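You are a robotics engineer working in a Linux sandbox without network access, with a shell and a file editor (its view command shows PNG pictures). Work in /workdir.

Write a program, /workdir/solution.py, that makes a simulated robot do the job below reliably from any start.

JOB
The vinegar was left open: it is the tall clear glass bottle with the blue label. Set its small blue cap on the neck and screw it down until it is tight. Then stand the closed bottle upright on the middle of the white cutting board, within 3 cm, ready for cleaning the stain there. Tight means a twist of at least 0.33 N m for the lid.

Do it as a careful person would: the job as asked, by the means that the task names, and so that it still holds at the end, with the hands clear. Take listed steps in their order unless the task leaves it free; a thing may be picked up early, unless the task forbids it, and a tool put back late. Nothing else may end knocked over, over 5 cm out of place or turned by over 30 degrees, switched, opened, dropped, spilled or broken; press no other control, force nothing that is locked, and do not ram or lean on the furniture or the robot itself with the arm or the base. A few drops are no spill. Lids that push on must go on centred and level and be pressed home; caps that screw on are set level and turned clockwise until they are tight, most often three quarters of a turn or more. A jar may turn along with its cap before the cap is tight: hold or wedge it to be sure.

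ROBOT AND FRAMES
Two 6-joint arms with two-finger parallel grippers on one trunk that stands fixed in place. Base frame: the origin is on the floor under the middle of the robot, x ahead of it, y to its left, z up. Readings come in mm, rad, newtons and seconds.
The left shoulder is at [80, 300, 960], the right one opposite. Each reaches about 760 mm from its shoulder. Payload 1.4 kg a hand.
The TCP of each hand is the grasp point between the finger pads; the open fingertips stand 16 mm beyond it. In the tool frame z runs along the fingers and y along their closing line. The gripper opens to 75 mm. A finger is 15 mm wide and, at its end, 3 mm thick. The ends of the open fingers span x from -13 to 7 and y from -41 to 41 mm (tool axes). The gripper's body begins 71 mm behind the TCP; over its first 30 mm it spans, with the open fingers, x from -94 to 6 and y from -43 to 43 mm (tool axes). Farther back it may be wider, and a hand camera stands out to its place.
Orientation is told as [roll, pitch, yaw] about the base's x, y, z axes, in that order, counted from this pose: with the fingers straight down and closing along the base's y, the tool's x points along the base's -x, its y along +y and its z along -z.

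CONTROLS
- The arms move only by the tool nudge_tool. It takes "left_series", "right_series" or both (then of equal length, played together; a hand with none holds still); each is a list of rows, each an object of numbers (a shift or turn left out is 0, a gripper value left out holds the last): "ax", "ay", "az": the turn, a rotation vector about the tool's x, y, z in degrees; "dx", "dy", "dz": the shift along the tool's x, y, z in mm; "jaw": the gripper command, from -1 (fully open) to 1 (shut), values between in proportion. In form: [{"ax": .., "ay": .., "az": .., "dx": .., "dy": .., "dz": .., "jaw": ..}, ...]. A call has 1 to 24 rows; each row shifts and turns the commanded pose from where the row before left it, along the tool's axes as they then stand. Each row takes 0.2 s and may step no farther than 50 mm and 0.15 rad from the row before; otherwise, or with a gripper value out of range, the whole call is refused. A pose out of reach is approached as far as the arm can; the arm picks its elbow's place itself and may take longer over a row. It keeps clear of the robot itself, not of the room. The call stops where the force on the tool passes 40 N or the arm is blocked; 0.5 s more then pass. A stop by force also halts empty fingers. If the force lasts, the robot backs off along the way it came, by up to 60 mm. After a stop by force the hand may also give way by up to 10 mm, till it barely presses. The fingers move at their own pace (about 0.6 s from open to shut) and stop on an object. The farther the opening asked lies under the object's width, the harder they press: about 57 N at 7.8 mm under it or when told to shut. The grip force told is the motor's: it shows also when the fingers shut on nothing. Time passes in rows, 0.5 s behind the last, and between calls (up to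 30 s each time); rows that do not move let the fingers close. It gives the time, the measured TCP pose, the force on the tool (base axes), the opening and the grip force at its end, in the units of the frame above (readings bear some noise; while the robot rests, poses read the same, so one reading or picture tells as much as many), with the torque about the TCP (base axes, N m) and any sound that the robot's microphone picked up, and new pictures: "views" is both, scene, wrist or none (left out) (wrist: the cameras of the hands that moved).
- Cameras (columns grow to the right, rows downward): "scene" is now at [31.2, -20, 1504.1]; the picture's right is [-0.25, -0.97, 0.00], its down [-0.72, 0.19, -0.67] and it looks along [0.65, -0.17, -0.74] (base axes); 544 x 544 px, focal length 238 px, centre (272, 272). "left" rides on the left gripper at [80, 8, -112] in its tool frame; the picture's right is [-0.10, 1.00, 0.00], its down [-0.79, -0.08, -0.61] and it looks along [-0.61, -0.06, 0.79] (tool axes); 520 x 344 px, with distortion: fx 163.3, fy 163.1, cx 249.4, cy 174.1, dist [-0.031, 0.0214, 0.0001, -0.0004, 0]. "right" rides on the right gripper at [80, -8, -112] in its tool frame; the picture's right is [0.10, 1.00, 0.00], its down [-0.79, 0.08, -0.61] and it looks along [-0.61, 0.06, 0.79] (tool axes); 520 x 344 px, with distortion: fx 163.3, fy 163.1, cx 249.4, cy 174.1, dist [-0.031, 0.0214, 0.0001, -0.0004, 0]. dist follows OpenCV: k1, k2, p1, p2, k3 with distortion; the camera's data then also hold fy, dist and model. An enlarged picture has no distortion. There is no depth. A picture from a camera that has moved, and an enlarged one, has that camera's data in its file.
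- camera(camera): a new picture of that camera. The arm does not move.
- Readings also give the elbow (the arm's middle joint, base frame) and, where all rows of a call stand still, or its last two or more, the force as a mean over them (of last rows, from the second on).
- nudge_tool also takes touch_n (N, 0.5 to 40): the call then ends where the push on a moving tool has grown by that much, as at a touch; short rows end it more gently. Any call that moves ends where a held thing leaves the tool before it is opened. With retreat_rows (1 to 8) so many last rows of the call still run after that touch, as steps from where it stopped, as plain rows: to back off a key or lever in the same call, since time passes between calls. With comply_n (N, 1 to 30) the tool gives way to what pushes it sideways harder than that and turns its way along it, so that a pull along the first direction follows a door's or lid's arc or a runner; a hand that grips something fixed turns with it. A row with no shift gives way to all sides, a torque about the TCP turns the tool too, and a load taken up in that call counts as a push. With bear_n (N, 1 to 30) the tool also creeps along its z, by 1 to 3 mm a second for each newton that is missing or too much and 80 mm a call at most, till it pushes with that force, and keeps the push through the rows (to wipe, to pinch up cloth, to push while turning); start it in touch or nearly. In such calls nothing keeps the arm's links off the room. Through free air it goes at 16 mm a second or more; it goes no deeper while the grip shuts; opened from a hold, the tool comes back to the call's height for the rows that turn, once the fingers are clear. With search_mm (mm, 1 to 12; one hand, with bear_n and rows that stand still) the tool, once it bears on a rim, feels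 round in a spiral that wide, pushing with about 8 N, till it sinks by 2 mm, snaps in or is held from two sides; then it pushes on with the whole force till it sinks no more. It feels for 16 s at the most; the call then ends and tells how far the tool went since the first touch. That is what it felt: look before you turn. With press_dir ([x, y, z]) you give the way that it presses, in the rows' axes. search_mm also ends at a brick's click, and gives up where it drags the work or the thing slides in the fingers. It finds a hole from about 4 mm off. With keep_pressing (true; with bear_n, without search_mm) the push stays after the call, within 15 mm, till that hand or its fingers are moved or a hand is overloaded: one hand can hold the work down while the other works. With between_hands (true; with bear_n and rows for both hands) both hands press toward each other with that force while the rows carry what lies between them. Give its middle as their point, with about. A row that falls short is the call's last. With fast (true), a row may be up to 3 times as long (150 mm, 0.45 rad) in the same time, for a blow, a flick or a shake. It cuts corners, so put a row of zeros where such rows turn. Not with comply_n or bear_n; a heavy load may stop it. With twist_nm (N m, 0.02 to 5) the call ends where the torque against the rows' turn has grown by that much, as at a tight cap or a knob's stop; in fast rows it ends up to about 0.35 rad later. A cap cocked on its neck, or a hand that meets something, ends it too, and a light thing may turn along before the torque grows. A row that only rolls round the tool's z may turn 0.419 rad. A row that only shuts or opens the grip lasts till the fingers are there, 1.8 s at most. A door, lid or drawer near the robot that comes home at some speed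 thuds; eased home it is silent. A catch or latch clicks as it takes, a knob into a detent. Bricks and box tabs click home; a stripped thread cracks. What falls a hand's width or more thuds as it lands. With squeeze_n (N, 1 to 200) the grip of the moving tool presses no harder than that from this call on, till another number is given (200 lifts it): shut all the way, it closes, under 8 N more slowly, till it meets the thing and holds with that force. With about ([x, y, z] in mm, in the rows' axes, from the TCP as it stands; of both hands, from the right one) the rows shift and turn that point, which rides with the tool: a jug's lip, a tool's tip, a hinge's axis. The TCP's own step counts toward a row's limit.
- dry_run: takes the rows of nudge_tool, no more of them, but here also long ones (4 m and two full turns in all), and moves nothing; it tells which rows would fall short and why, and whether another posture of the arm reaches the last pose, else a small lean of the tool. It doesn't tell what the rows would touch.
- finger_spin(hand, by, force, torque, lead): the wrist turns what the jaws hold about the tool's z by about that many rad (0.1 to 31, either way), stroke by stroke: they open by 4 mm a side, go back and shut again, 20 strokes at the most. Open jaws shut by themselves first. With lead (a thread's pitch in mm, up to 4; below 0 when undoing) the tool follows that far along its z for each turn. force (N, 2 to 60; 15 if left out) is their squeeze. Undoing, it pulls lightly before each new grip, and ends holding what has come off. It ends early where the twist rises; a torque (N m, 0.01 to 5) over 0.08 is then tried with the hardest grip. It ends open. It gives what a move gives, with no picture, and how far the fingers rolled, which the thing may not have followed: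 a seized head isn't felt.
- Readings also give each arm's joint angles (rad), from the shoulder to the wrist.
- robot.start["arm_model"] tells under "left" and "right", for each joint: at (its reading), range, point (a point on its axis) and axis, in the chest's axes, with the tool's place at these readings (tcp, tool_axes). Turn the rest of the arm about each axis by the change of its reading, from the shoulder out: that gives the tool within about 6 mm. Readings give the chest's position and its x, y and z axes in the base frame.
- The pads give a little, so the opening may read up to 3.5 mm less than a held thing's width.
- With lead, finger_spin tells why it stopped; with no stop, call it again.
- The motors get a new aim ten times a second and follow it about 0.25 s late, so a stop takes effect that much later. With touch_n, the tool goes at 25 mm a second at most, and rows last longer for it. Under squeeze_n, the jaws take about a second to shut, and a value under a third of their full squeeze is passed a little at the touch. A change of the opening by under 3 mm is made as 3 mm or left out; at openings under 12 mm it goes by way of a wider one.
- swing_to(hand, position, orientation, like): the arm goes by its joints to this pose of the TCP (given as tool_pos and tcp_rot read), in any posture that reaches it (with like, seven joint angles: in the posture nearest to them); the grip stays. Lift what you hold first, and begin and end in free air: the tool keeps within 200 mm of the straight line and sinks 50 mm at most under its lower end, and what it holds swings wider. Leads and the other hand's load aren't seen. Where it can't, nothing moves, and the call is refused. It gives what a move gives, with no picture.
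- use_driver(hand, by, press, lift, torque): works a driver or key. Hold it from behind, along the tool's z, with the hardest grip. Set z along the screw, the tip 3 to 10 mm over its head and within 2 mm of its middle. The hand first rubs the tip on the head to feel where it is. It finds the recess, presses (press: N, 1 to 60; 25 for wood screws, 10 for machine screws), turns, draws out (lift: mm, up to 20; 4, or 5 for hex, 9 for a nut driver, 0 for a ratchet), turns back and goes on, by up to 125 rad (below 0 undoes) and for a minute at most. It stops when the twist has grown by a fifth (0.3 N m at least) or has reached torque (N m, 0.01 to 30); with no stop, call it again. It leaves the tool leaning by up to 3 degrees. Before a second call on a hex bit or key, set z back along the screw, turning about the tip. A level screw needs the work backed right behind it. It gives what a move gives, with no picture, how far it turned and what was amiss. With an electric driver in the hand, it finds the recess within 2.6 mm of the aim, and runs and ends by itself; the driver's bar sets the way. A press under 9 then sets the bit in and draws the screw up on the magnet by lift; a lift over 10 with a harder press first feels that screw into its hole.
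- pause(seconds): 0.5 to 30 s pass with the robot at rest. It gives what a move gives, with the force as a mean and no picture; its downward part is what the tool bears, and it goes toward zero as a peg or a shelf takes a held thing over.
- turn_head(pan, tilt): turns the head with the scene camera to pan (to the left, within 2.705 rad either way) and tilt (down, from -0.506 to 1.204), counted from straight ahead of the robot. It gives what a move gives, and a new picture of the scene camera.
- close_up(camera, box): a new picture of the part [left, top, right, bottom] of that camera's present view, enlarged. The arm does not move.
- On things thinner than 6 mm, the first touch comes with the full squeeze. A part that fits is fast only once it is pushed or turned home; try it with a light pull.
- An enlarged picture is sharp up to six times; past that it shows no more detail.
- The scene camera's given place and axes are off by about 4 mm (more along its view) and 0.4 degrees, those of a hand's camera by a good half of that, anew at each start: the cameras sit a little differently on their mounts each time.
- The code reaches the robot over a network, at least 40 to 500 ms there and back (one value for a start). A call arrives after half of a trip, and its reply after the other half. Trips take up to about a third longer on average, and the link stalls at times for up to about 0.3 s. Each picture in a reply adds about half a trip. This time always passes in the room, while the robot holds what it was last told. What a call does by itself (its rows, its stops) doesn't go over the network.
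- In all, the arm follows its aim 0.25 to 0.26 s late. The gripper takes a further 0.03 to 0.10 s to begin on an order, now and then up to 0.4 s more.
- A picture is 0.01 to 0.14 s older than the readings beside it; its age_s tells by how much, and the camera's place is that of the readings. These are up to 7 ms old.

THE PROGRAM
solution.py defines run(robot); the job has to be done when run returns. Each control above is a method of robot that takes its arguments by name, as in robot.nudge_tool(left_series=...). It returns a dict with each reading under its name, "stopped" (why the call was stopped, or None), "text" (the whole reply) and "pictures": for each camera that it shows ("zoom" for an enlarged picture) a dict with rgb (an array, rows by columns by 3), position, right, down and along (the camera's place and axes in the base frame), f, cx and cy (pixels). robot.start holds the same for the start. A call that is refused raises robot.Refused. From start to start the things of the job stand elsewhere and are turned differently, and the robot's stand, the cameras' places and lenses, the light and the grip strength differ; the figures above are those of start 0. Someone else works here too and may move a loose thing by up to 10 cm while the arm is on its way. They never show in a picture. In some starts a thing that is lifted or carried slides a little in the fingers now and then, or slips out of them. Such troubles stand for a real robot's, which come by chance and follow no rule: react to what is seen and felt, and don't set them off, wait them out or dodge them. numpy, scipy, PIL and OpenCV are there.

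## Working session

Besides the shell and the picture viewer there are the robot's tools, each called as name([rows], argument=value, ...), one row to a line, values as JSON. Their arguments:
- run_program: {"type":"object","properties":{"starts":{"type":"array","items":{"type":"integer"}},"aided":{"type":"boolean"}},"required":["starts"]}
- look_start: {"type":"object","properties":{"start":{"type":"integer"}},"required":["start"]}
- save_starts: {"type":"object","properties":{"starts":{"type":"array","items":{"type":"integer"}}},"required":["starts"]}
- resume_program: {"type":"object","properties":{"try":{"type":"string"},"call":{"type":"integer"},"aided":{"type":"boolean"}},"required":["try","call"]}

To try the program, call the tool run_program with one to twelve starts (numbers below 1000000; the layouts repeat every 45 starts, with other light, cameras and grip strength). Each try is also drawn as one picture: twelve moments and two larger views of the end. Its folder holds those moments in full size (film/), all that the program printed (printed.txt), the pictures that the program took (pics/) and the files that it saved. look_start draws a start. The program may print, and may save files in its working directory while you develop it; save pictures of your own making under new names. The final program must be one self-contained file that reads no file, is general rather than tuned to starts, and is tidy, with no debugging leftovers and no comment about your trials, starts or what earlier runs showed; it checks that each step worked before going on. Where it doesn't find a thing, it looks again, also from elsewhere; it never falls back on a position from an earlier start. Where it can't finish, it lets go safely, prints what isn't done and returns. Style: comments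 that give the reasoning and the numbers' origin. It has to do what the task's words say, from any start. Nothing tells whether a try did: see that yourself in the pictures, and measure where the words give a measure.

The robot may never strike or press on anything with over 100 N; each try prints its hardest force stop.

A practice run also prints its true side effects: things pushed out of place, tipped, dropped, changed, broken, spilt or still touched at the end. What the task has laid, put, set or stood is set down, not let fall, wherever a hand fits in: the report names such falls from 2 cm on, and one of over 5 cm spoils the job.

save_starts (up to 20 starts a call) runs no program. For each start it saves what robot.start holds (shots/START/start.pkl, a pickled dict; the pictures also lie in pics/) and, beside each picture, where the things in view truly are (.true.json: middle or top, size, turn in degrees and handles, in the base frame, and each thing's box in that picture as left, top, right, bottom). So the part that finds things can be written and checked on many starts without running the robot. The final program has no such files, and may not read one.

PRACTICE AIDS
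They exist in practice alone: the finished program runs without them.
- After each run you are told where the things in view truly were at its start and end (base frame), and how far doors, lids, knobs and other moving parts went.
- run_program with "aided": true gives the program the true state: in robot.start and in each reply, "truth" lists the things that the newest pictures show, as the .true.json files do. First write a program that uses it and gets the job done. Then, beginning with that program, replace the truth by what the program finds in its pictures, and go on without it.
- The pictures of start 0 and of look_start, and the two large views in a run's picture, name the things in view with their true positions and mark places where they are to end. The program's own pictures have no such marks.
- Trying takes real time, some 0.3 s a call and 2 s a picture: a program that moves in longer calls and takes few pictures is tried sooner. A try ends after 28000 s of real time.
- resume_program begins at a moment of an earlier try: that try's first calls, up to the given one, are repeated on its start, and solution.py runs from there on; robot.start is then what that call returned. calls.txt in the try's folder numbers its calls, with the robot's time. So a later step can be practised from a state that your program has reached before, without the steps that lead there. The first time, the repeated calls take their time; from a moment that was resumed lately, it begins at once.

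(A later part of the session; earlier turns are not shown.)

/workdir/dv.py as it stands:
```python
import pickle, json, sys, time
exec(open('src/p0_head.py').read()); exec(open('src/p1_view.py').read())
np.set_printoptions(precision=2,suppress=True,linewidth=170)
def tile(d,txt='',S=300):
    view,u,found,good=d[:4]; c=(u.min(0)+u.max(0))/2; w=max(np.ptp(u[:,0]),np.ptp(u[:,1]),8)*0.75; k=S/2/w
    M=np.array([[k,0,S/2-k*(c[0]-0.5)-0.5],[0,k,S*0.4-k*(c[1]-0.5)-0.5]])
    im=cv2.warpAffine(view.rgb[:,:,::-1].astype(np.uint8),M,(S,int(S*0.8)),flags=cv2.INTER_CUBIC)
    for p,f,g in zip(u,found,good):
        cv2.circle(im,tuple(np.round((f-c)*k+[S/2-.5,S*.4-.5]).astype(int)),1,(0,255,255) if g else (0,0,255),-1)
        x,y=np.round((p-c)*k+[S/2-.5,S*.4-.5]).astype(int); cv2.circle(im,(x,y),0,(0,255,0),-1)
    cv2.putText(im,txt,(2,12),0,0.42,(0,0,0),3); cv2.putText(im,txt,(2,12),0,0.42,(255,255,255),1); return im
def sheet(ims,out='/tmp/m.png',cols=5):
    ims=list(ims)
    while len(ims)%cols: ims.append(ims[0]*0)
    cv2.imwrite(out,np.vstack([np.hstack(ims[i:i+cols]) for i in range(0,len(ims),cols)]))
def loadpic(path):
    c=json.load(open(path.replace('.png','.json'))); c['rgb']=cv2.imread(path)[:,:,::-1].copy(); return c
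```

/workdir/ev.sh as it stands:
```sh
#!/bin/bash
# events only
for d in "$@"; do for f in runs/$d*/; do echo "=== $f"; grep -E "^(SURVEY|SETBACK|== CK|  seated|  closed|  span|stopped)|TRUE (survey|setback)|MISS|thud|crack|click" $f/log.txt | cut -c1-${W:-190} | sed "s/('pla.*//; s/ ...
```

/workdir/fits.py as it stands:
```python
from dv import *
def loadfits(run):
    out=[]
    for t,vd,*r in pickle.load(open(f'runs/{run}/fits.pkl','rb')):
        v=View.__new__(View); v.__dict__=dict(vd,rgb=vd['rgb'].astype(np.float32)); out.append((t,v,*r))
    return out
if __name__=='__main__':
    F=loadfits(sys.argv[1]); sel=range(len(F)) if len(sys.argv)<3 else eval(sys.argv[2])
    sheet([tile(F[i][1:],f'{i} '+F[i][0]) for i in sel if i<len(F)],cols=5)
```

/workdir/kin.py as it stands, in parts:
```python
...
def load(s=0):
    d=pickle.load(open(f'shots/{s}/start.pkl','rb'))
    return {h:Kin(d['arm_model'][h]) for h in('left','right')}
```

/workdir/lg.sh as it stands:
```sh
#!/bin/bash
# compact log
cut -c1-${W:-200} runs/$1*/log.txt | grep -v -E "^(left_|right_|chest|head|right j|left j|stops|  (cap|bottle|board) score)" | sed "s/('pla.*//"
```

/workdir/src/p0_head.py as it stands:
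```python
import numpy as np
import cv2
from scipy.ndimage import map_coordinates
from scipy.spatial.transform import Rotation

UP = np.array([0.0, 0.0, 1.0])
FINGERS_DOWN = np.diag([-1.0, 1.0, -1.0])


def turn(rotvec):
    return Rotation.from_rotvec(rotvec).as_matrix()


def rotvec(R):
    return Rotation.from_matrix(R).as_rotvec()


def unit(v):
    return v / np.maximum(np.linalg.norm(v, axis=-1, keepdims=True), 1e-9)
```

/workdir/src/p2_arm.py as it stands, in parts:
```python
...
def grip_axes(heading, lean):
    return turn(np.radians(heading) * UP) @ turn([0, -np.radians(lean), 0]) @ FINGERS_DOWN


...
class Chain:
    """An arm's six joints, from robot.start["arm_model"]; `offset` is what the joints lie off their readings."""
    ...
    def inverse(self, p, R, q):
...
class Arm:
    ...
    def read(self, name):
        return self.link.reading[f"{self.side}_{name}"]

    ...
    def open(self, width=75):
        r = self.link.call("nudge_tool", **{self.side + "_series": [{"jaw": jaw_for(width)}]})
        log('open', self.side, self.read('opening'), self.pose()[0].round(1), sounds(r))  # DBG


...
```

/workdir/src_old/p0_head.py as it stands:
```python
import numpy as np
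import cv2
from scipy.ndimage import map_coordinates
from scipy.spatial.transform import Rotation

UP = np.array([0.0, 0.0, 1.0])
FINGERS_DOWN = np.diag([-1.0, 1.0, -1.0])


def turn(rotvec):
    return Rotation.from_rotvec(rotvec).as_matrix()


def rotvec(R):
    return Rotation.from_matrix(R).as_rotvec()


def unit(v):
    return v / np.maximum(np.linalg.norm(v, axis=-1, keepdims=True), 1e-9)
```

```bash
cd /workdir && ./ev.sh 028; echo; ./lg.sh 028_start34 | tail -n +13; echo; ./lg.sh 028_start24 | tail -n +13 | head -42; python3 fits.py 028_start24
```

```text
=== runs/028_start0/
SURVEY edge 514.0 board (([ 663.12, -349.52]), (0.06981317007977318)) ring [ 744.5   -0.5 1066. ] capped False cap [621.5 128.5 859. ]
   TRUE survey ('con', [748.0, 0.0, 966.0], -23.0, 0) ('lid', [620.0, 130.0, 859.0], -90.0, 0) 
== CK fetch [ 578.   28. 1066.] call 16
SURVEY edge 514.0 board (([ 663.12, -349.52]), (0.06981317007977318)) ring [ 573.5   31.  1066. ] capped False cap [621.5 128.5 859. ]
   TRUE survey ('con', [575.0, 31.0, 966.0], -26.0, 0) ('lid', [620.0, 130.0, 859.0], -90.0, 0) 
== CK close call 59
  span 80 15 -55
  seated? [ 2.53  0.15 15.04] 0.9655159232000219
== CK seated call 107
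  closed? [ 0.39 -0.18 11.58] [0.85 0.84]
SURVEY edge 514.0 board (([ 663.12, -349.52]), (0.06981317007977318)) ring [ 575.    29.5 1066. ] capped True cap None
   TRUE survey ('con', [575.0, 30.0, 966.0], -26.0, 0) 
== CK deliver call 198
SURVEY edge 514.0 board (([ 663.12, -349.52]), (0.06981317007977318)) ring [ 669.98 -345.36 1077.  ] capped True cap [ 696.5 -367.5  859. ]
   TRUE survey ('con', [671.0, -349.0, 977.0], -66.0, 0) 
=== runs/028_start24/
SURVEY edge 564.0 board (([ 713.3 , -299.89]), (-0.06981317007977318)) ring [ 751.    56.5 1066. ] capped False cap [674.5 127.  859. ]
   TRUE survey ('con', [749.0, 60.0, 966.0], 68.0, 0)
== CK park call 16
SURVEY edge 564.0 board (([ 713.3 , -299.89]), (-0.06981317007977318)) ring [ 751.    56.5 1066. ] capped False cap [649.  269.5 859. ]
   TRUE survey ('con', [749.0, 60.0, 966.0], 68.0, 0) ('lid', [644.0, 272.0, 859.0], -82.0, 0)
== CK fetch [ 620.   84. 1066.] call 47
SETBACK the left hand's camera does not show the ring where it should be
   TRUE setback ('con', [749.0, 60.0, 966.0], 68.0, 0) ('lid', [644.0, 272.0, 859.0], -82.0, 0) 
== CK setback call 55
SURVEY edge 564.0 board (([ 713.3 , -299.89]), (-0.06981317007977318)) ring [ 751.    56.5 1066. ] capped False cap [649.  269.5 859. ]
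   TRUE survey ('con', [749.0, 60.0, 966.0], 68.0, 0) ('lid', [644.0, 272.0, 859.0], -82.0, 0)
== CK fetch [ 620.   84. 1066.] call 64
SETBACK the left hand's camera does not show the ring where it should be
   TRUE setback ('con', [749.0, 60.0, 966.0], 68.0, 0) ('lid', [644.0, 272.0, 859.0], -82.0, 0) 
== CK setback call 71
SURVEY edge 564.0 board (([ 713.3 , -299.89]), (-0.06981317007977318)) ring [ 751.    56.5 1066. ] capped False cap [649.  269.5 859. ]
   TRUE survey ('con', [749.0, 60.0, 966.0], 68.0, 0) ('lid', [644.0, 272.0, 859.0], -82.0, 0)
== CK fetch [ 620.   84. 1066.] call 80
SETBACK the left hand's camera does not show the ring where it should be
   TRUE setback ('con', [749.0, 60.0, 966.0], 68.0, 0) ('lid', [644.0, 272.0, 859.0], -82.0, 0) 
== CK setback call 90
SURVEY edge 564.0 board (([ 713.3 , -299.89]), (-0.06981317007977318)) ring [ 751.    56.5 1066. ] capped False cap [649.  269.5 859. ]
   TRUE survey ('con', [749.0, 60.0, 966.0], 68.0, 0) ('lid', [644.0, 272.0, 859.0], -82.0, 0)
== CK fetch [ 620.   84. 1066.] call 99
SETBACK the left hand's camera does not show the ring where it should be
   TRUE setback ('con', [749.0, 60.0, 966.0], 68.0, 0) ('lid', [644.0, 272.0, 859.0], -82.0, 0) 
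== CK setback call 107
=== runs/028_start31/
SURVEY edge 508.0 board (([626.35, -80.14]), (-0.13962634015954636)) ring [ 689.   152.5 1066. ] capped False cap [614. 181. 859.]
   TRUE survey ('con', [696.0, 150.0, 966.0], -130.0, 0) ('lid', [620.0, 180.0, 859.0], -90.0, 0)
== CK park call 16
SETBACK the left hand's camera does not show the cap where it should be
   TRUE setback ('con', [696.0, 150.0, 966.0], -130.0, 0) ('lid', [614.0, 181.0, 890.0], -90.0, 1) 
== CK setback call 31
SURVEY edge 508.0 board (([626.35, -80.14]), (-0.13962634015954636)) ring [ 690.5  152.5 1066. ] capped False cap [591.5 280.  859. ]
   TRUE survey ('con', [696.0, 150.0, 966.0], -130.0, 0) ('lid', [598.0, 280.0, 859.0], -82.0, 0)
== CK fetch [ 564.  132. 1066.] call 46
SURVEY edge 508.0 board (([626.35, -80.14]), (-0.13962634015954636)) ring [ 564.5  130.  1066. ] capped False cap [591.5 280.  859. ]
   TRUE survey ('con', [570.0, 128.0, 966.0], -132.0, 0) ('lid', [598.0, 280.0, 859.0], -82.0, 0)
== CK close call 87
  span 80 15 -55
  seated? [ 1.44  0.9  14.71] 0.5093070259943389
== CK seated call 133
  closed? [ 1.13  0.21 11.89] [0.32 0.56]
SURVEY edge 508.0 board (([626.35, -80.14]), (-0.13962634015954636)) ring [ 567.5  130.  1066. ] capped True cap None
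   TRUE survey ('con', [571.0, 128.0, 966.0], -132.0, 0) ('lid', [571.0, 128.0, 1078.0], 4.0, 0)
== CK deliver call 218
SURVEY edge 508.0 board (([626.35, -80.14]), (-0.13962634015954636)) ring [ 630.48  -76.67 1077.  ] capped True cap None
   TRUE survey ('con', [632.0, -79.0, 977.0], -152.0, 0)
=== runs/028_start34/
SURVEY edge 462.0 board (([ 578.45, -237.79]), (-0.4886921905584123)) ring [ 554.5  113.5 1066. ] capped False cap [572.5 182.5 859. ]
   TRUE survey ('con', [552.0, 111.0, 966.0], 12.0, 0) ('lid', [570.0, 180.0, 859.0], -90.0, 0) 
== CK park call 16
stopped in row 24 (left hand): the force on the tool passed its limit at 40 N (the readings are from after the stop); the commanded pose is now the measured one
SETBACK the left hand was stopped: stopped in row 24 (left hand): the force on the tool passed its limit at 40 N (the readings are from after the stop); the commanded pose is now the measure
   TRUE setback ('con', [552.0, 111.0, 966.0], 12.0, 0) ('lid', [570.0, 180.0, 859.0], -90.0, 0) 
== CK setback call 18
stopped in row 3 (left hand): the force on the tool passed its limit at 40 N (the readings are from after the stop); the commanded pose is now the measured one

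SURVEY edge 462.0 board (array([ 578.45, -237.79]), np.float64(-0.4886921905584123)) ring [ 554.5  113.5 1066. ] capped False cap [572.5 182.5 859. ]
   TRUE survey ('con', [552.0, 111.0, 966.0], 12.0, 0) ('lid', [570.0, 180.0, 859.0], -90.0, 0) 
== CK park call 16
STOP time_s: 29.6
stopped in row 24 (left hand): the force on the tool passed its limit at 40 N (the readings are from after the stop); the commanded pose is now the measured one
SETBACK the left hand was stopped: stopped in row 24 (left hand): the force on the tool passed its limit at 40 N (the readings are from after the stop); the commanded pose is now the measured one
   TRUE setback ('con', [552.0, 111.0, 966.0], 12.0, 0) ('lid', [570.0, 180.0, 859.0], -90.0, 0) 
== CK setback call 18
open left 75.1 [636.3 335.8 927.9] ['stops so far: 1, the hardest at 40 N']
STOP time_s: 32.3
stopped in row 3 (left hand): the force on the tool passed its limit at 40 N (the readings are from after the stop); the commanded pose is now the measured one

SURVEY edge 564.0 board (array([ 713.3 , -299.89]), np.float64(-0.06981317007977318)) ring [ 751.    56.5 1066. ] capped False cap [674.5 127.  859. ]
   TRUE survey ('con', [749.0, 60.0, 966.0], 68.0, 0)
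== CK park call 16
17 25s l [544. 150. 977.] h-10 l45 e [-0.3  0.1 -0.9] a [-0.   0.2  0.1] ld 0.0 Fz -2.7 Tz -0.02 o 52.0  
cal left [-0.06 -0.   -0.29] [-0.5   0.09  0.09  1.6  -2.46 -0.18]
19 27s l [632. 134. 963.] h-10 l45 e [-0.9 -0.6 -0. ] a [-0.  -0.1  0.1] ld 0.0 Fz -3.2 Tz 0.02 o 52.0  
  fit 0 cap [660.7  127.39 867.18] [-13.8    0.39   8.18] [0. 0.] 0.84 [1. 1. 1. 1.]
22 29s l [666. 128. 904.] h-10 l45 e [-1.6 -0.2  0.3] a [-0.   0.1  0.2] ld 0.0 Fz -0.5 Tz 0.08 o 52.0  
23 30s l [666. 127. 903.] h-10 l45 e [-1.4 -1.  -0.2] a [-0.1  0.2 -0.2] ld -0.0 Fz -1.8 Tz 0.02 o 52.0  
24 32s l [667. 129. 903.] h-10 l45 e [-0.5  0.5 -0.5] a [ 0.1 -0.1  0.2] ld -0.0 Fz 0.4 Tz 0.1 o 52.0  
  fit 1 cap [674.94 126.19 858.14] [ 0.44 -0.81 -0.86] [0. 0.] 0.83 [1. 1. 1. 1.]
27 34s l [675. 125. 893.] h-10 l46 e [ 2.2 -2.2  4.6] a [-0.3 -0.9 -0.1] ld -0.0 Fz 0.7 Tz 0.01 o 52.0  
28 35s l [669. 129. 883.] h-10 l44 e [-3.3  2.  -5.5] a [0.3 0.9 0.2] ld -0.2 Fz 0.2 Tz 0.03 o 52.0  
29 37s l [674. 125. 893.] h-10 l46 e [ 1.5 -2.5  4.9] a [-0.2 -0.6 -0.2] ld 0.0 Fz -0.2 Tz 0.03 o 52.0  
30 38s l [671. 128. 885.] h-10 l45 e [-1.1  1.  -3.4] a [-0.1  0.4 -0. ] ld -0.1 Fz 1.9 Tz -0.01 o 52.0  
31 40s l [672. 126. 871.] h-10 l45 e [-0.7 -1.   2.4] a [0.1 0.1 0.1] ld -0.0 Fz 1.1 Tz 0.01 o 52.0  
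grip left 30.7 31.1 [671.3 127.  865.3] 
33 43s l [667. 129. 894.] h-10 l44 e [-0.7  0.6 -4.5] a [0.2 0.5 0.1] ld -0.0 Fz -2.1 Tz -0.02 o 30.4  
  fit 2 cap [669.38 129.49 886.18] [-0.6   1.18 -1.24] [ 1.53 -0.44] 0.62 [1.  0.7 1.  1. ]
  held [3.69 0.   7.02] cam [ 0.   -1.05  0.  ]
   TRUE picked ('con', [749.0, 60.0, 966.0], 68.0, 0) ('lid', [666.0, 133.0, 885.0], -89.0, 2) 
37 46s l [644. 270. 888.] h-3 l46 e [-2.6 -0.2 -3.5] a [ 0.1  0.5 -0. ] ld -0.0 Fz -0.5 Tz 0.09 o 30.4  
38 48s l [645. 269. 866.] h-3 l46 e [-1.4 -0.6 -1. ] a [ 0.1  0.4 -0. ] ld -0.0 Fz 2.2 Tz 0.04 o 30.4  
39 49s l [645. 269. 865.] h-3 l46 e [-0.1 -0.2 -0.1] a [ 0.  0. -0.] ld -0.0 Fz 0.4 Tz 0.04 o 30.4  
40 51s l [646. 269. 866.] h-3 l46 e [ 0.5 -0.2  0.5] a [-0.  -0.2 -0. ] ld -0.0 Fz 0.7 Tz 0.05 o 30.4  
open left 52.5 [645.5 268.8 865.7] 
42 54s l [635. 270. 913.] h-3 l45 e [-0.7  0.6 -3.1] a [ 0.   0.4 -0.1] ld -0.0 Fz -2.4 Tz 0.04 o 52.5  
43 57s l [319. 399. 981.] h10 l35 e [-1.4 -1.   0.8] a [ 0.  -0.5 -0.3] ld -0.0 Fz 2.5 Tz 0.01 o 74.9  
SURVEY edge 564.0 board (array([ 713.3 , -299.89]), np.float64(-0.06981317007977318)) ring [ 751.    56.5 1066. ] capped False cap [649.  269.5 859. ]
   TRUE survey ('con', [749.0, 60.0, 966.0], 68.0, 0) ('lid', [644.0, 272.0, 859.0], -82.0, 0)
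== CK fetch [ 620.   84. 1066.] call 47
48 65s l [ 623.  101. 1046.] h-19 l93 e [-0.2  0.  -1. ] a [-0.   0.2 -0. ] ld -0.0 Fz 1.5 Tz 0.05 o 74.9  
cal left [0.87 0.04 0.1 ] [-0.8   0.09  0.09  1.67 -2.64 -0.5 ]
  fit 3 ring [ 750.39   58.96 1064.32] [-0.61  2.46 -1.68] [0. 0.] 0.71 [1.   1.   0.86 0.8 ]
51 67s l [ 674.   84. 1047.] h-20 l93 e [-1.1  1.4 -0.2] a [-0.1  0.  -0.2] ld -0.0 Fz -0.4 Tz -0.03 o 74.9  
52 68s l [ 674.   84. 1047.] h-20 l93 e [-1.2  0.7 -0.4] a [ 0.1  0.1 -0.1] ld -0.0 Fz -0.3 Tz 0.0 o 74.9  
  fit 4 ring [ 750.35   57.31 1065.52] [-0.65  0.81 -0.48] [0. 0.] 0.69 [0.93 1.   0.21 1.  ]
SETBACK the left hand's camera does not show the ring where it should be
   TRUE setback ('con', [749.0, 60.0, 966.0], 68.0, 0) ('lid', [644.0, 272.0, 859.0], -82.0, 0) 
== CK setback call 55
open left 74.9 [ 674.8   83.6 1045.7] 
57 72s l [ 607.  108. 1051.] h-19 l93 e [-1.4  1.2 -2.5] a [0.1 0.3 0.1] ld -0.0 Fz -0.7 Tz -0.03 o 74.9  
```

View /tmp/m.png

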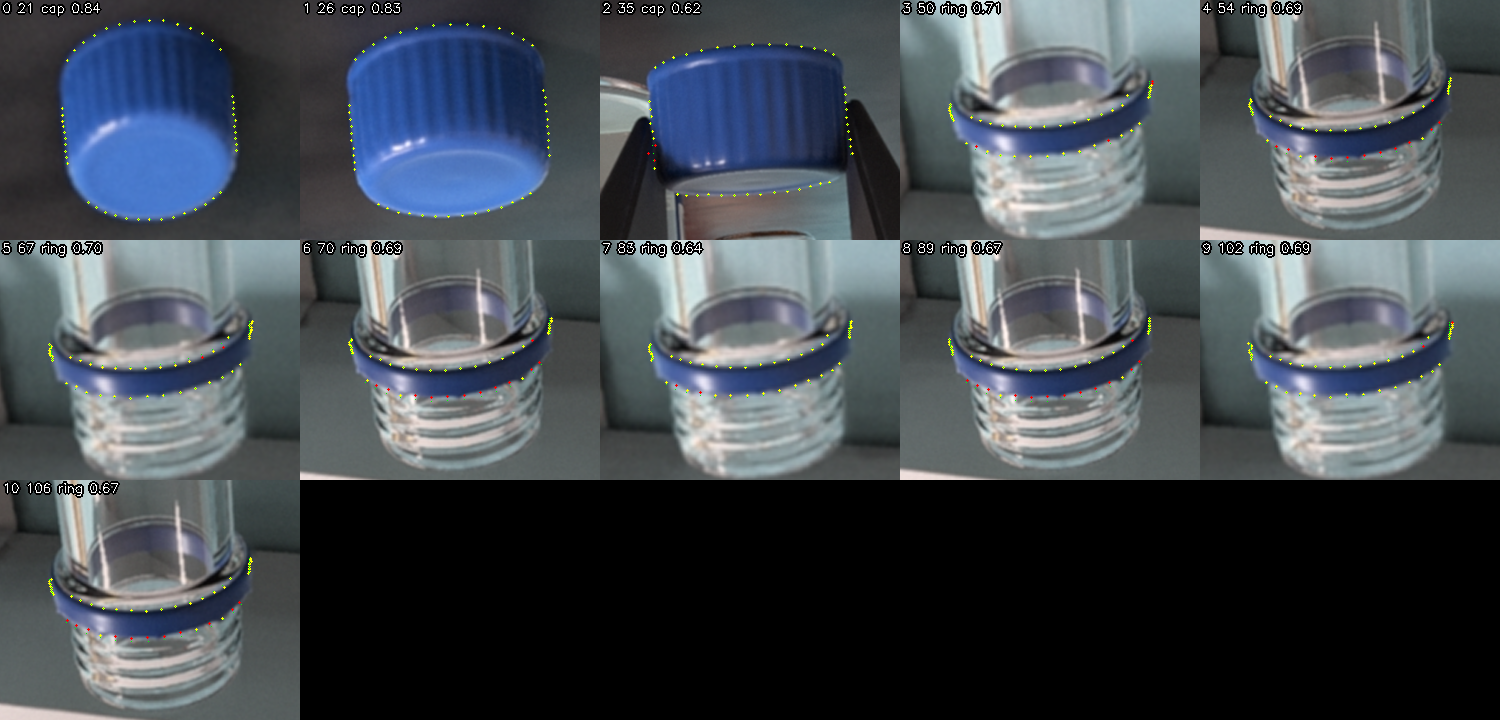

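View /workdir/runs/028_start34/film.png

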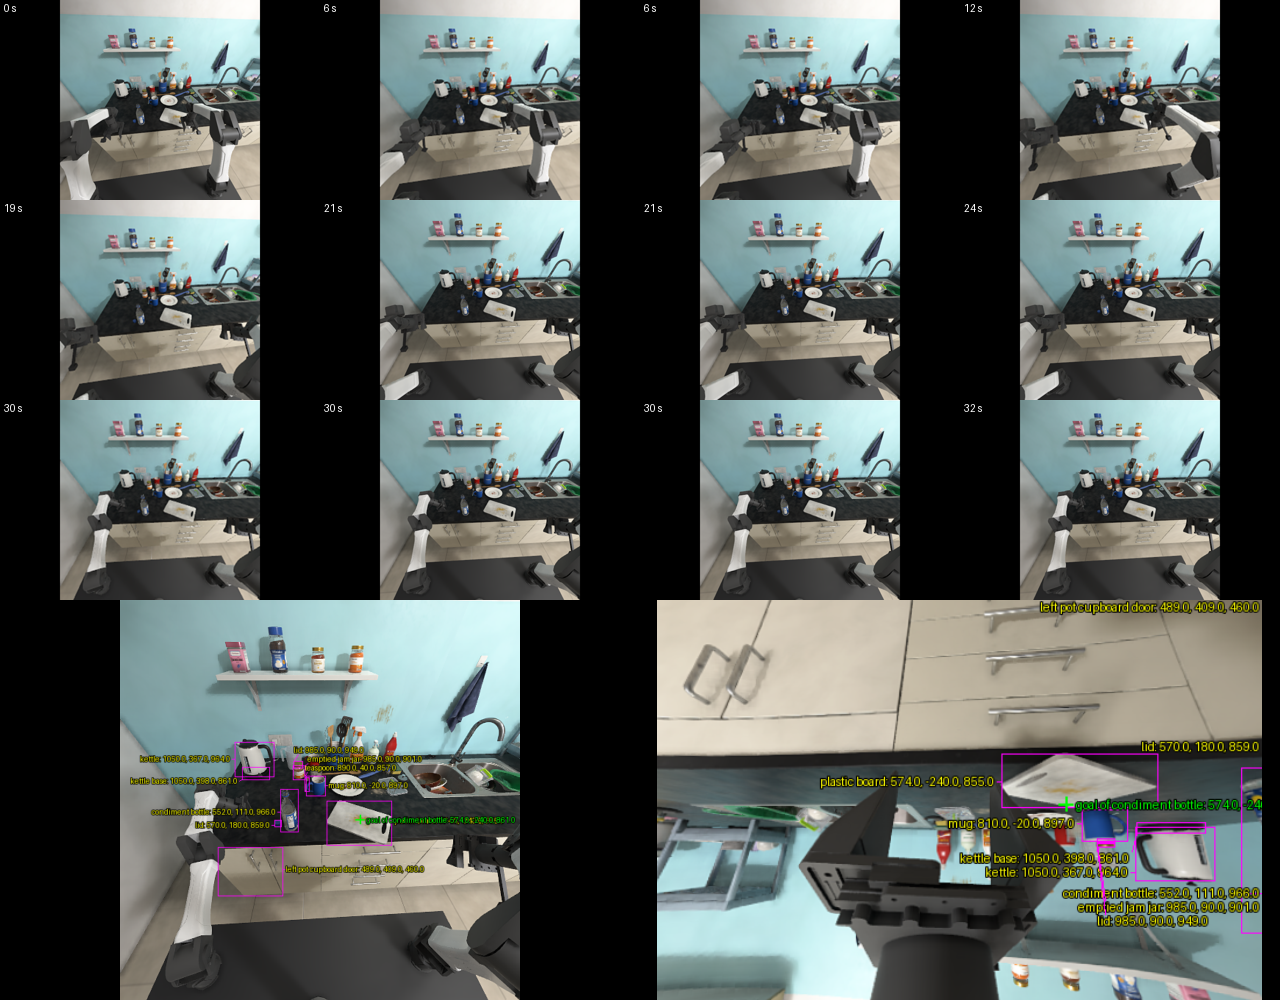

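```bash
cd /workdir && grep -A22 "STOP" runs/028_start34/log.txt | grep -E "^left" | head -9; cat > t1.py <<'E'
import pickle,numpy as np
exec(open('src/p0_head.py').read()+open('src/p1_view.py').read()+open('src/p2_arm.py').read())
np.set_printoptions(precision=3,suppress=True,linewidth=200)
st=pickle.load(open('shots/34/start.pkl','rb'))
c=Chain(st,'left'); print(c.low,c.high,c.rest)
p0,R0=np.array([320.,400,980]),grip_axes(10,35); p1,R1=np.array([561.,312,976]),grip_axes(-85,45)
w=rotvec(R0.T@R1); q=c.inverse(p0,R0,c.rest)[0]
for s in np.linspace(0,1,11):
    q,m=c.inverse(p0+(p1-p0)*s,R0@turn(w*s),q); print(q,round(m,1))
print(c.inverse(np.array([572.,184,866]),R1,q))
E
python3 t1.py; cat fits.py; cat dv.py | head -40
```

```text
left_tool_pos: [636.2, 333.0, 930.6]
left_tcp_rot: [0.505, -0.71, -1.789]
left_ft_force: [-14.8, -1.1, 1.2]
left_torque: [-0.03, -0.19, -0.09]
left_opening: 52.1
left_gripper_force: 0.9
left_joint angles: [-0.213, 1.127, 0.0, 0.414, 1.307, 0.766, -1.686]
left_elbow: [313.0, 355.1, 1073.1]
left joints allow a turn about the tool's z of: [0.349, 0.0]
[-2.583 -1.536  0.035 -1.536  0.035 -2.059] [3.019 2.059 3.054 1.536 3.107 2.059] [-0.005  0.467  1.624  1.04   1.561 -0.006]
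[-0.419 -0.361  2.189  0.717  1.432 -0.201] 0.0
[-0.395 -0.276  2.136  0.696  1.338 -0.311] 0.0
[-0.374 -0.182  2.066  0.694  1.246 -0.428] 0.0
[-0.354 -0.079  1.978  0.713  1.156 -0.551] 0.0
[-0.333  0.033  1.869  0.758  1.071 -0.684] 0.0
[-0.313  0.156  1.733  0.834  0.993 -0.827] 0.0
[-0.291  0.29   1.566  0.945  0.925 -0.983] 0.0
[-0.269  0.443  1.355  1.097  0.868 -1.153] 0.0
[-0.246  0.627  1.074  1.303  0.826 -1.335] 0.0
[-0.221  0.908  0.586  1.536  0.8   -1.527] 28.4
[-0.196  1.359  0.32   1.536  0.791 -1.711] 130.4
(array([ 0.059,  1.004,  0.862,  1.131,  0.796, -1.366]), np.float64(0.0015057123801291935))
from dv import *
def loadfits(run):
    out=[]
    for t,vd,*r in pickle.load(open(f'runs/{run}/fits.pkl','rb')):
        v=View.__new__(View); v.__dict__=dict(vd,rgb=vd['rgb'].astype(np.float32)); out.append((t,v,*r))
    return out
if __name__=='__main__':
    F=loadfits(sys.argv[1]); sel=range(len(F)) if len(sys.argv)<3 else eval(sys.argv[2])
    sheet([tile(F[i][1:],f'{i} '+F[i][0]) for i in sel if i<len(F)],cols=5)
import pickle, json, sys, time
exec(open('src/p0_head.py').read()); exec(open('src/p1_view.py').read())
np.set_printoptions(precision=2,suppress=True,linewidth=170)
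def tile(d,txt='',S=300):
    view,u,found,good=d[:4]; c=(u.min(0)+u.max(0))/2; w=max(np.ptp(u[:,0]),np.ptp(u[:,1]),8)*0.75; k=S/2/w
    M=np.array([[k,0,S/2-k*(c[0]-0.5)-0.5],[0,k,S*0.4-k*(c[1]-0.5)-0.5]])
    im=cv2.warpAffine(view.rgb[:,:,::-1].astype(np.uint8),M,(S,int(S*0.8)),flags=cv2.INTER_CUBIC)
    for p,f,g in zip(u,found,good):
        cv2.circle(im,tuple(np.round((f-c)*k+[S/2-.5,S*.4-.5]).astype(int)),1,(0,255,255) if g else (0,0,255),-1)
        x,y=np.round((p-c)*k+[S/2-.5,S*.4-.5]).astype(int); cv2.circle(im,(x,y),0,(0,255,0),-1)
    cv2.putText(im,txt,(2,12),0,0.42,(0,0,0),3); cv2.putText(im,txt,(2,12),0,0.42,(255,255,255),1); return im
def sheet(ims,out='/tmp/m.png',cols=5):
    ims=list(ims)
    while len(ims)%cols: ims.append(ims[0]*0)
    cv2.imwrite(out,np.vstack([np.hstack(ims[i:i+cols]) for i in range(0,len(ims),cols)]))
def loadpic(path):
    c=json.load(open(path.replace('.png','.json'))); c['rgb']=cv2.imread(path)[:,:,::-1].copy(); return c
```

```bash
cd /workdir && cat > t2.py <<'E'
from fits import *
A=loadfits('028_start24');B=loadfits('028_start31');C=loadfits('028_start0')
L=[A[4],A[10],B[2],C[1],C[2],C[3]]
for f in L: print(f[0], [m.mean().round(2) for m in np.split(f[5],np.cumsum(f[6])[:-1])])
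sheet([tile(f[1:],f[0],S=520) for f in L],cols=3)
E
python3 t2.py; ./lg.sh 028_start31 | sed -n 16,36p;  ./lg.sh 028_start0 | sed -n 15,62p
```

```text
54 ring 0.69 [np.float64(-0.09), np.float64(0.02), np.float64(-0.47), np.float64(-0.06)]
106 ring 0.67 [np.float64(-0.07), np.float64(-0.02), np.float64(-0.48), np.float64(0.05)]
30 cap 0.39 [np.float64(-0.14), np.float64(-0.09), np.float64(-0.03), np.float64(0.22)]
22 ring 0.65 [np.float64(-0.14), np.float64(0.01), np.float64(-0.42), np.float64(0.03)]
62 ring 0.76 [np.float64(-0.19), np.float64(0.01), np.float64(-0.2), np.float64(0.0)]
65 ring 0.68 [np.float64(-0.51), np.float64(-0.0), np.float64(-0.01), np.float64(0.02)]
17 25s l [483. 204. 975.] h-10 l45 e [-1.4  0.5 -3.1] a [-0.   0.2  0.3] ld 0.0 Fz -0.9 Tz -0.04 o 52.0  
cal left [0.1  0.04 0.38] [-0.33 -0.13 -0.13 -2.4  -0.26  0.67]
19 27s l [572. 189. 961.] h-10 l45 e [-1.   0.7 -2.1] a [0.  0.2 0.2] ld 0.0 Fz -1.6 Tz 0.02 o 52.0  
  fit 0 cap [626.56 182.01 859.92] [12.56  1.01  0.92] [0. 0.] 0.84 [1. 1. 1. 1.]
22 29s l [607. 182. 903.] h-10 l45 e [-0.3  0.2 -0.2] a [ 0.1  0.2 -0. ] ld 0.0 Fz -0.8 Tz 0.03 o 52.0  
  fit 1 cap [615.46 180.83 858.19] [ 1.46 -0.17 -0.81] [0. 0.] 0.84 [1. 1. 1. 1.]
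25 31s l [613. 181. 891.] h-10 l45 e [ 1.1 -0.7  2.8] a [ 0.1 -0.1 -0.1] ld 0.0 Fz 1.3 Tz 0.03 o 52.0  
26 33s l [612. 181. 868.] h-10 l45 e [-0.1 -0.1  0.1] a [-0.3  0.1  0.2] ld 0.0 Fz 1.2 Tz -0.02 o 52.0  
grip left 30.5 31.2 [611.9 181.6 866.7] 
28 36s l [606. 181. 899.] h-10 l45 e [-1.2 -1.1  0.5] a [ 0.3  0.2 -0.1] ld 0.0 Fz -0.8 Tz -0.02 o 30.5  
  fit 2 cap [601.16 180.52 892.15] [-6.85 -0.3   1.11] [ 2.61 -1.08] 0.39 [0.86 0.6  0.93 0.7 ]
SETBACK the left hand's camera does not show the cap where it should be
   TRUE setback ('con', [696.0, 150.0, 966.0], -130.0, 0) ('lid', [614.0, 181.0, 890.0], -90.0, 1) 
== CK setback call 31
32 39s l [590. 281. 888.] h-2 l45 e [-1.3 -1.5 -3.6] a [ 0.1  0.4 -0.2] ld 0.0 Fz -0.3 Tz 0.04 o 30.5  
33 41s l [590. 282. 866.] h-3 l45 e [-0.7 -1.  -0.7] a [-0.3  0.  -0.3] ld 0.0 Fz 2.7 Tz 0.04 o 30.5  
34 42s l [590. 281. 866.] h-3 l45 e [-0.2 -0.7 -0. ] a [ 0.   0.1 -0.1] ld 0.0 Fz 1.2 Tz -0.01 o 30.5  
35 44s l [590. 281. 866.] h-3 l45 e [0.4 0.1 0.3] a [-0.  -0.2 -0. ] ld 0.0 Fz -0.3 Tz 0.02 o 30.5  
open left 51.5 [590.4 280.4 866.6] 
37 47s l [580. 281. 916.] h-3 l45 e [-0.4  0.2 -0.8] a [-0.1  0.1 -0.1] ld 0.0 Fz -3.6 Tz -0.01 o 51.5  
open left 74.5 [580.  280.7 915.7] 
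== CK fetch [ 578.   28. 1066.] call 16
17 33s l [ 621.   55. 1046.] h-24 l93 e [ 0.6  1.7 -0.9] a [-0.1  0.   0.1] ld 0.0 Fz -0.7 Tz -0.01 o 75.0  
cal left [ 1.25 -0.17  0.38] [-0.57 -0.04 -0.04 -0.69 -2.17 -4.24]
  fit 0 ring [ 749.25   -2.52 1074.01] [ 4.75 -2.02  8.01] [0. 0.] 0.66 [1.   1.   0.57 1.  ]
20 36s l [ 672.   32. 1049.] h-23 l93 e [ 0.8 -0.1  1.9] a [0.2 0.  0.3] ld 0.0 Fz -1.2 Tz -0.07 o 75.0  
  fit 1 ring [ 743.85    0.09 1065.24] [-0.65  0.59 -0.76] [0. 0.] 0.65 [0.86 1.   0.5  1.  ]
23 40s l [ 693.   25. 1048.] h-23 l93 e [1.3 1.8 1.3] a [ 0.1 -0.2  0.2] ld 0.0 Fz -1.2 Tz 0.03 o 75.0  
24 42s l [ 692.   22. 1048.] h-24 l93 e [ 0.1 -1.   0.6] a [ 0.1 -0.  -0. ] ld -0.0 Fz 0.1 Tz -0.01 o 75.0  
25 45s l [ 747.    0. 1049.] h-24 l93 e [1.1 1.6 2.1] a [-0.  -0.2  0.1] ld -0.0 Fz -2.1 Tz -0.01 o 75.0  
grip left 26.0 56.6 [ 747.6    1.5 1049.7] 
27 48s l [ 747.    1. 1050.] h-23 l93 e [-0.1 -0.3 -0.1] a [-0.1  0.  -0.1] ld -0.0 Fz -0.9 Tz -0.03 o 26.0  
   TRUE took bottle ('con', [748.0, -1.0, 967.0], -23.0, 0) ('lid', [620.0, 130.0, 859.0], -90.0, 0) 
29 50s l [ 750.   -0. 1054.] h-23 l93 e [  2.3  -1.4 -10.9] a [0.1 0.2 0. ] ld 5.9 Fz -6.8 Tz -0.04 o 26.0  
30 51s l [ 749.    1. 1056.] h-24 l92 e [ 1.  -0.6 -8.9] a [ 0.3  0.8 -0.1] ld 6.3 Fz -7.1 Tz 0.04 o 26.0  
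31 52s l [ 748.    1. 1056.] h-23 l92 e [ 0.9 -0.1 -8.7] a [0.4 0.7 0.3] ld 6.7 Fz -7.1 Tz -0.03 o 26.0  
32 54s l [ 747.    0. 1064.] h-24 l93 e [-0.2 -0.8 -0.2] a [-0.   0.1 -0.3] ld 7.0 Fz -11.4 Tz 0.02 o 26.0  
33 55s l [ 749.    3. 1065.] h-23 l92 e [ 1.2  1.8 -6.6] a [0.4 0.7 0.3] ld 7.0 Fz -8.8 Tz 0.05 o 26.0  
34 56s l [ 747.   -0. 1075.] h-23 l94 e [-0.1 -1.7  3.1] a [-0.6 -0.6 -0. ] ld 7.3 Fz -9.8 Tz -0.01 o 26.0  
   TRUE lifted ('con', [749.0, -2.0, 986.0], -23.0, 0) ('lid', [620.0, 130.0, 859.0], -90.0, 0) 
36 58s l [ 714.    7. 1067.] h-24 l92 e [ 0.2 -0.1 -4.6] a [ 0.4  0.5 -0.1] ld 7.2 Fz -5.9 Tz 0.01 o 26.0  
37 59s l [ 681.   13. 1071.] h-25 l93 e [-0.4  0.2 -1. ] a [0.1 0.2 0. ] ld 7.3 Fz -6.0 Tz 0.03 o 25.6  
38 61s l [ 647.   17. 1070.] h-26 l93 e [-0.6 -0.9 -1.2] a [ 0.2  0.3 -0.3] ld 7.4 Fz -7.4 Tz 0.03 o 25.6  
39 62s l [ 614.   24. 1073.] h-27 l93 e [-0.2 -0.1  1. ] a [ 0.  0. -0.] ld 7.4 Fz -6.9 Tz -0.07 o 25.6  
40 63s l [ 579.   29. 1071.] h-27 l93 e [-1.6 -0.6 -0.1] a [0.1 0.1 0. ] ld 7.4 Fz -8.3 Tz -0.01 o 25.6  
   TRUE carried ('con', [577.0, 30.0, 984.0], -27.0, 0) ('lid', [620.0, 130.0, 859.0], -90.0, 0) 
42 65s l [ 581.   30. 1060.] h-27 l93 e [ 0.3  0.3 -2.7] a [0.1 0.  0.1] ld 7.4 Fz -5.0 Tz 0.03 o 25.6  
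43 66s l [ 580.   28. 1055.] h-28 l93 e [-0.7 -1.7  0.3] a [ 0.  -0.2 -0.2] ld 7.4 Fz -2.8 Tz -0.08 o 25.4  
44 67s l [ 582.   30. 1054.] h-28 l95 e [0.9 0.4 8.8] a [-0.8 -1.6 -0.1] ld 7.4 Fz -2.1 Tz 0.01 o 25.4  
   TRUE lowered ('con', [577.0, 29.0, 967.0], -26.0, 1) ('lid', [620.0, 130.0, 859.0], -90.0, 0) 
46 69s l [ 582.   30. 1056.] h-27 l94 e [0.5 0.2 3.2] a [-0.5 -0.7  0.2] ld 5.5 Fz -11.3 Tz 0.07 o 25.2  
47 70s l [ 582.   29. 1053.] h-28 l93 e [-0.2 -1.5  1. ] a [-0.1 -0.3 -0.2] ld 3.7 Fz -4.7 Tz -0.04 o 25.2  
48 72s l [ 582.   30. 1053.] h-27 l93 e [-0.  -0.   0.5] a [-0.1 -0.1  0.1] ld 1.8 Fz -3.0 Tz 0.03 o 25.2  
49 73s l [ 581.   29. 1051.] h-28 l93 e [-0.4 -1.1 -1. ] a [-0.1  0.1 -0.1] ld -0.0 Fz -1.6 Tz 0.0 o 25.2  
50 75s l [ 582.   29. 1051.] h-27 l93 e [0.1 0.2 0. ] a [ 0.1 -0.   0.1] ld -0.0 Fz 0.6 Tz 0.02 o 25.2  
   TRUE set down ('con', [576.0, 30.0, 967.0], -26.0, 0) ('lid', [620.0, 130.0, 859.0], -90.0, 0) 
open left 75.0 [ 581.4   28.9 1051.3] 
53 80s l [ 520.   61. 1057.] h-28 l93 e [ 0.4 -0.4 -2.6] a [ 0.1  0.2 -0. ] ld -0.0 Fz -0.1 Tz -0.04 o 75.0  
54 82s l [ 457.   94. 1057.] h-27 l93 e [-0.7  0.5 -1.9] a [-0.   0.   0.2] ld -0.0 Fz -1.2 Tz 0.02 o 75.0  
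55 86s l [320. 402. 979.] h10 l34 e [ 0.4  1.8 -1.2] a [-0.1  0.7 -0.1] ld -0.0 Fz -2.6 Tz -0.02 o 75.0  
SURVEY edge 514.0 board (array([ 663.12, -349.52]), np.float64(0.06981317007977318)) ring [ 573.5   31.  1066. ] capped False cap [621.5 128.5 859. ]
   TRUE survey ('con', [575.0, 31.0, 966.0], -26.0, 0) ('lid', [620.0, 130.0, 859.0], -90.0, 0) 
== CK close call 59
60 97s r [ 551. -103.  987.] h80 l70 e [ 0.5 -1.3 -0.9] a [-0.   0.2 -0. ] ld 0.0 Fz -0.3 Tz 0.01 o 75.0  
cal right [-0.43  0.18 -0.31] [-0.15 -0.04 -0.04 -0.83  2.02  2.07]
  fit 2 ring [ 583.09   24.43 1065.42] [ 9.59 -6.57 -0.58] [0. 0.] 0.76 [1. 1. 1. 1.]
63 100s r [559. -48. 988.] h80 l70 e [-0.7  0.  -0. ] a [ 0.3  0.1 -0.2] ld 0.0 Fz -0.4 Tz 0.03 o 75.0  
  fit 3 ring [ 573.99   29.03 1064.64] [ 0.49 -1.97 -1.36] [0. 0.] 0.68 [0.5 1.  1.  1. ]
66 103s r [564. -25. 941.] h80 l70 e [0.9 0.7 3.1] a [ 0.4  0.  -0. ] ld 0.0 Fz 1.5 Tz 0.02 o 75.0  
```

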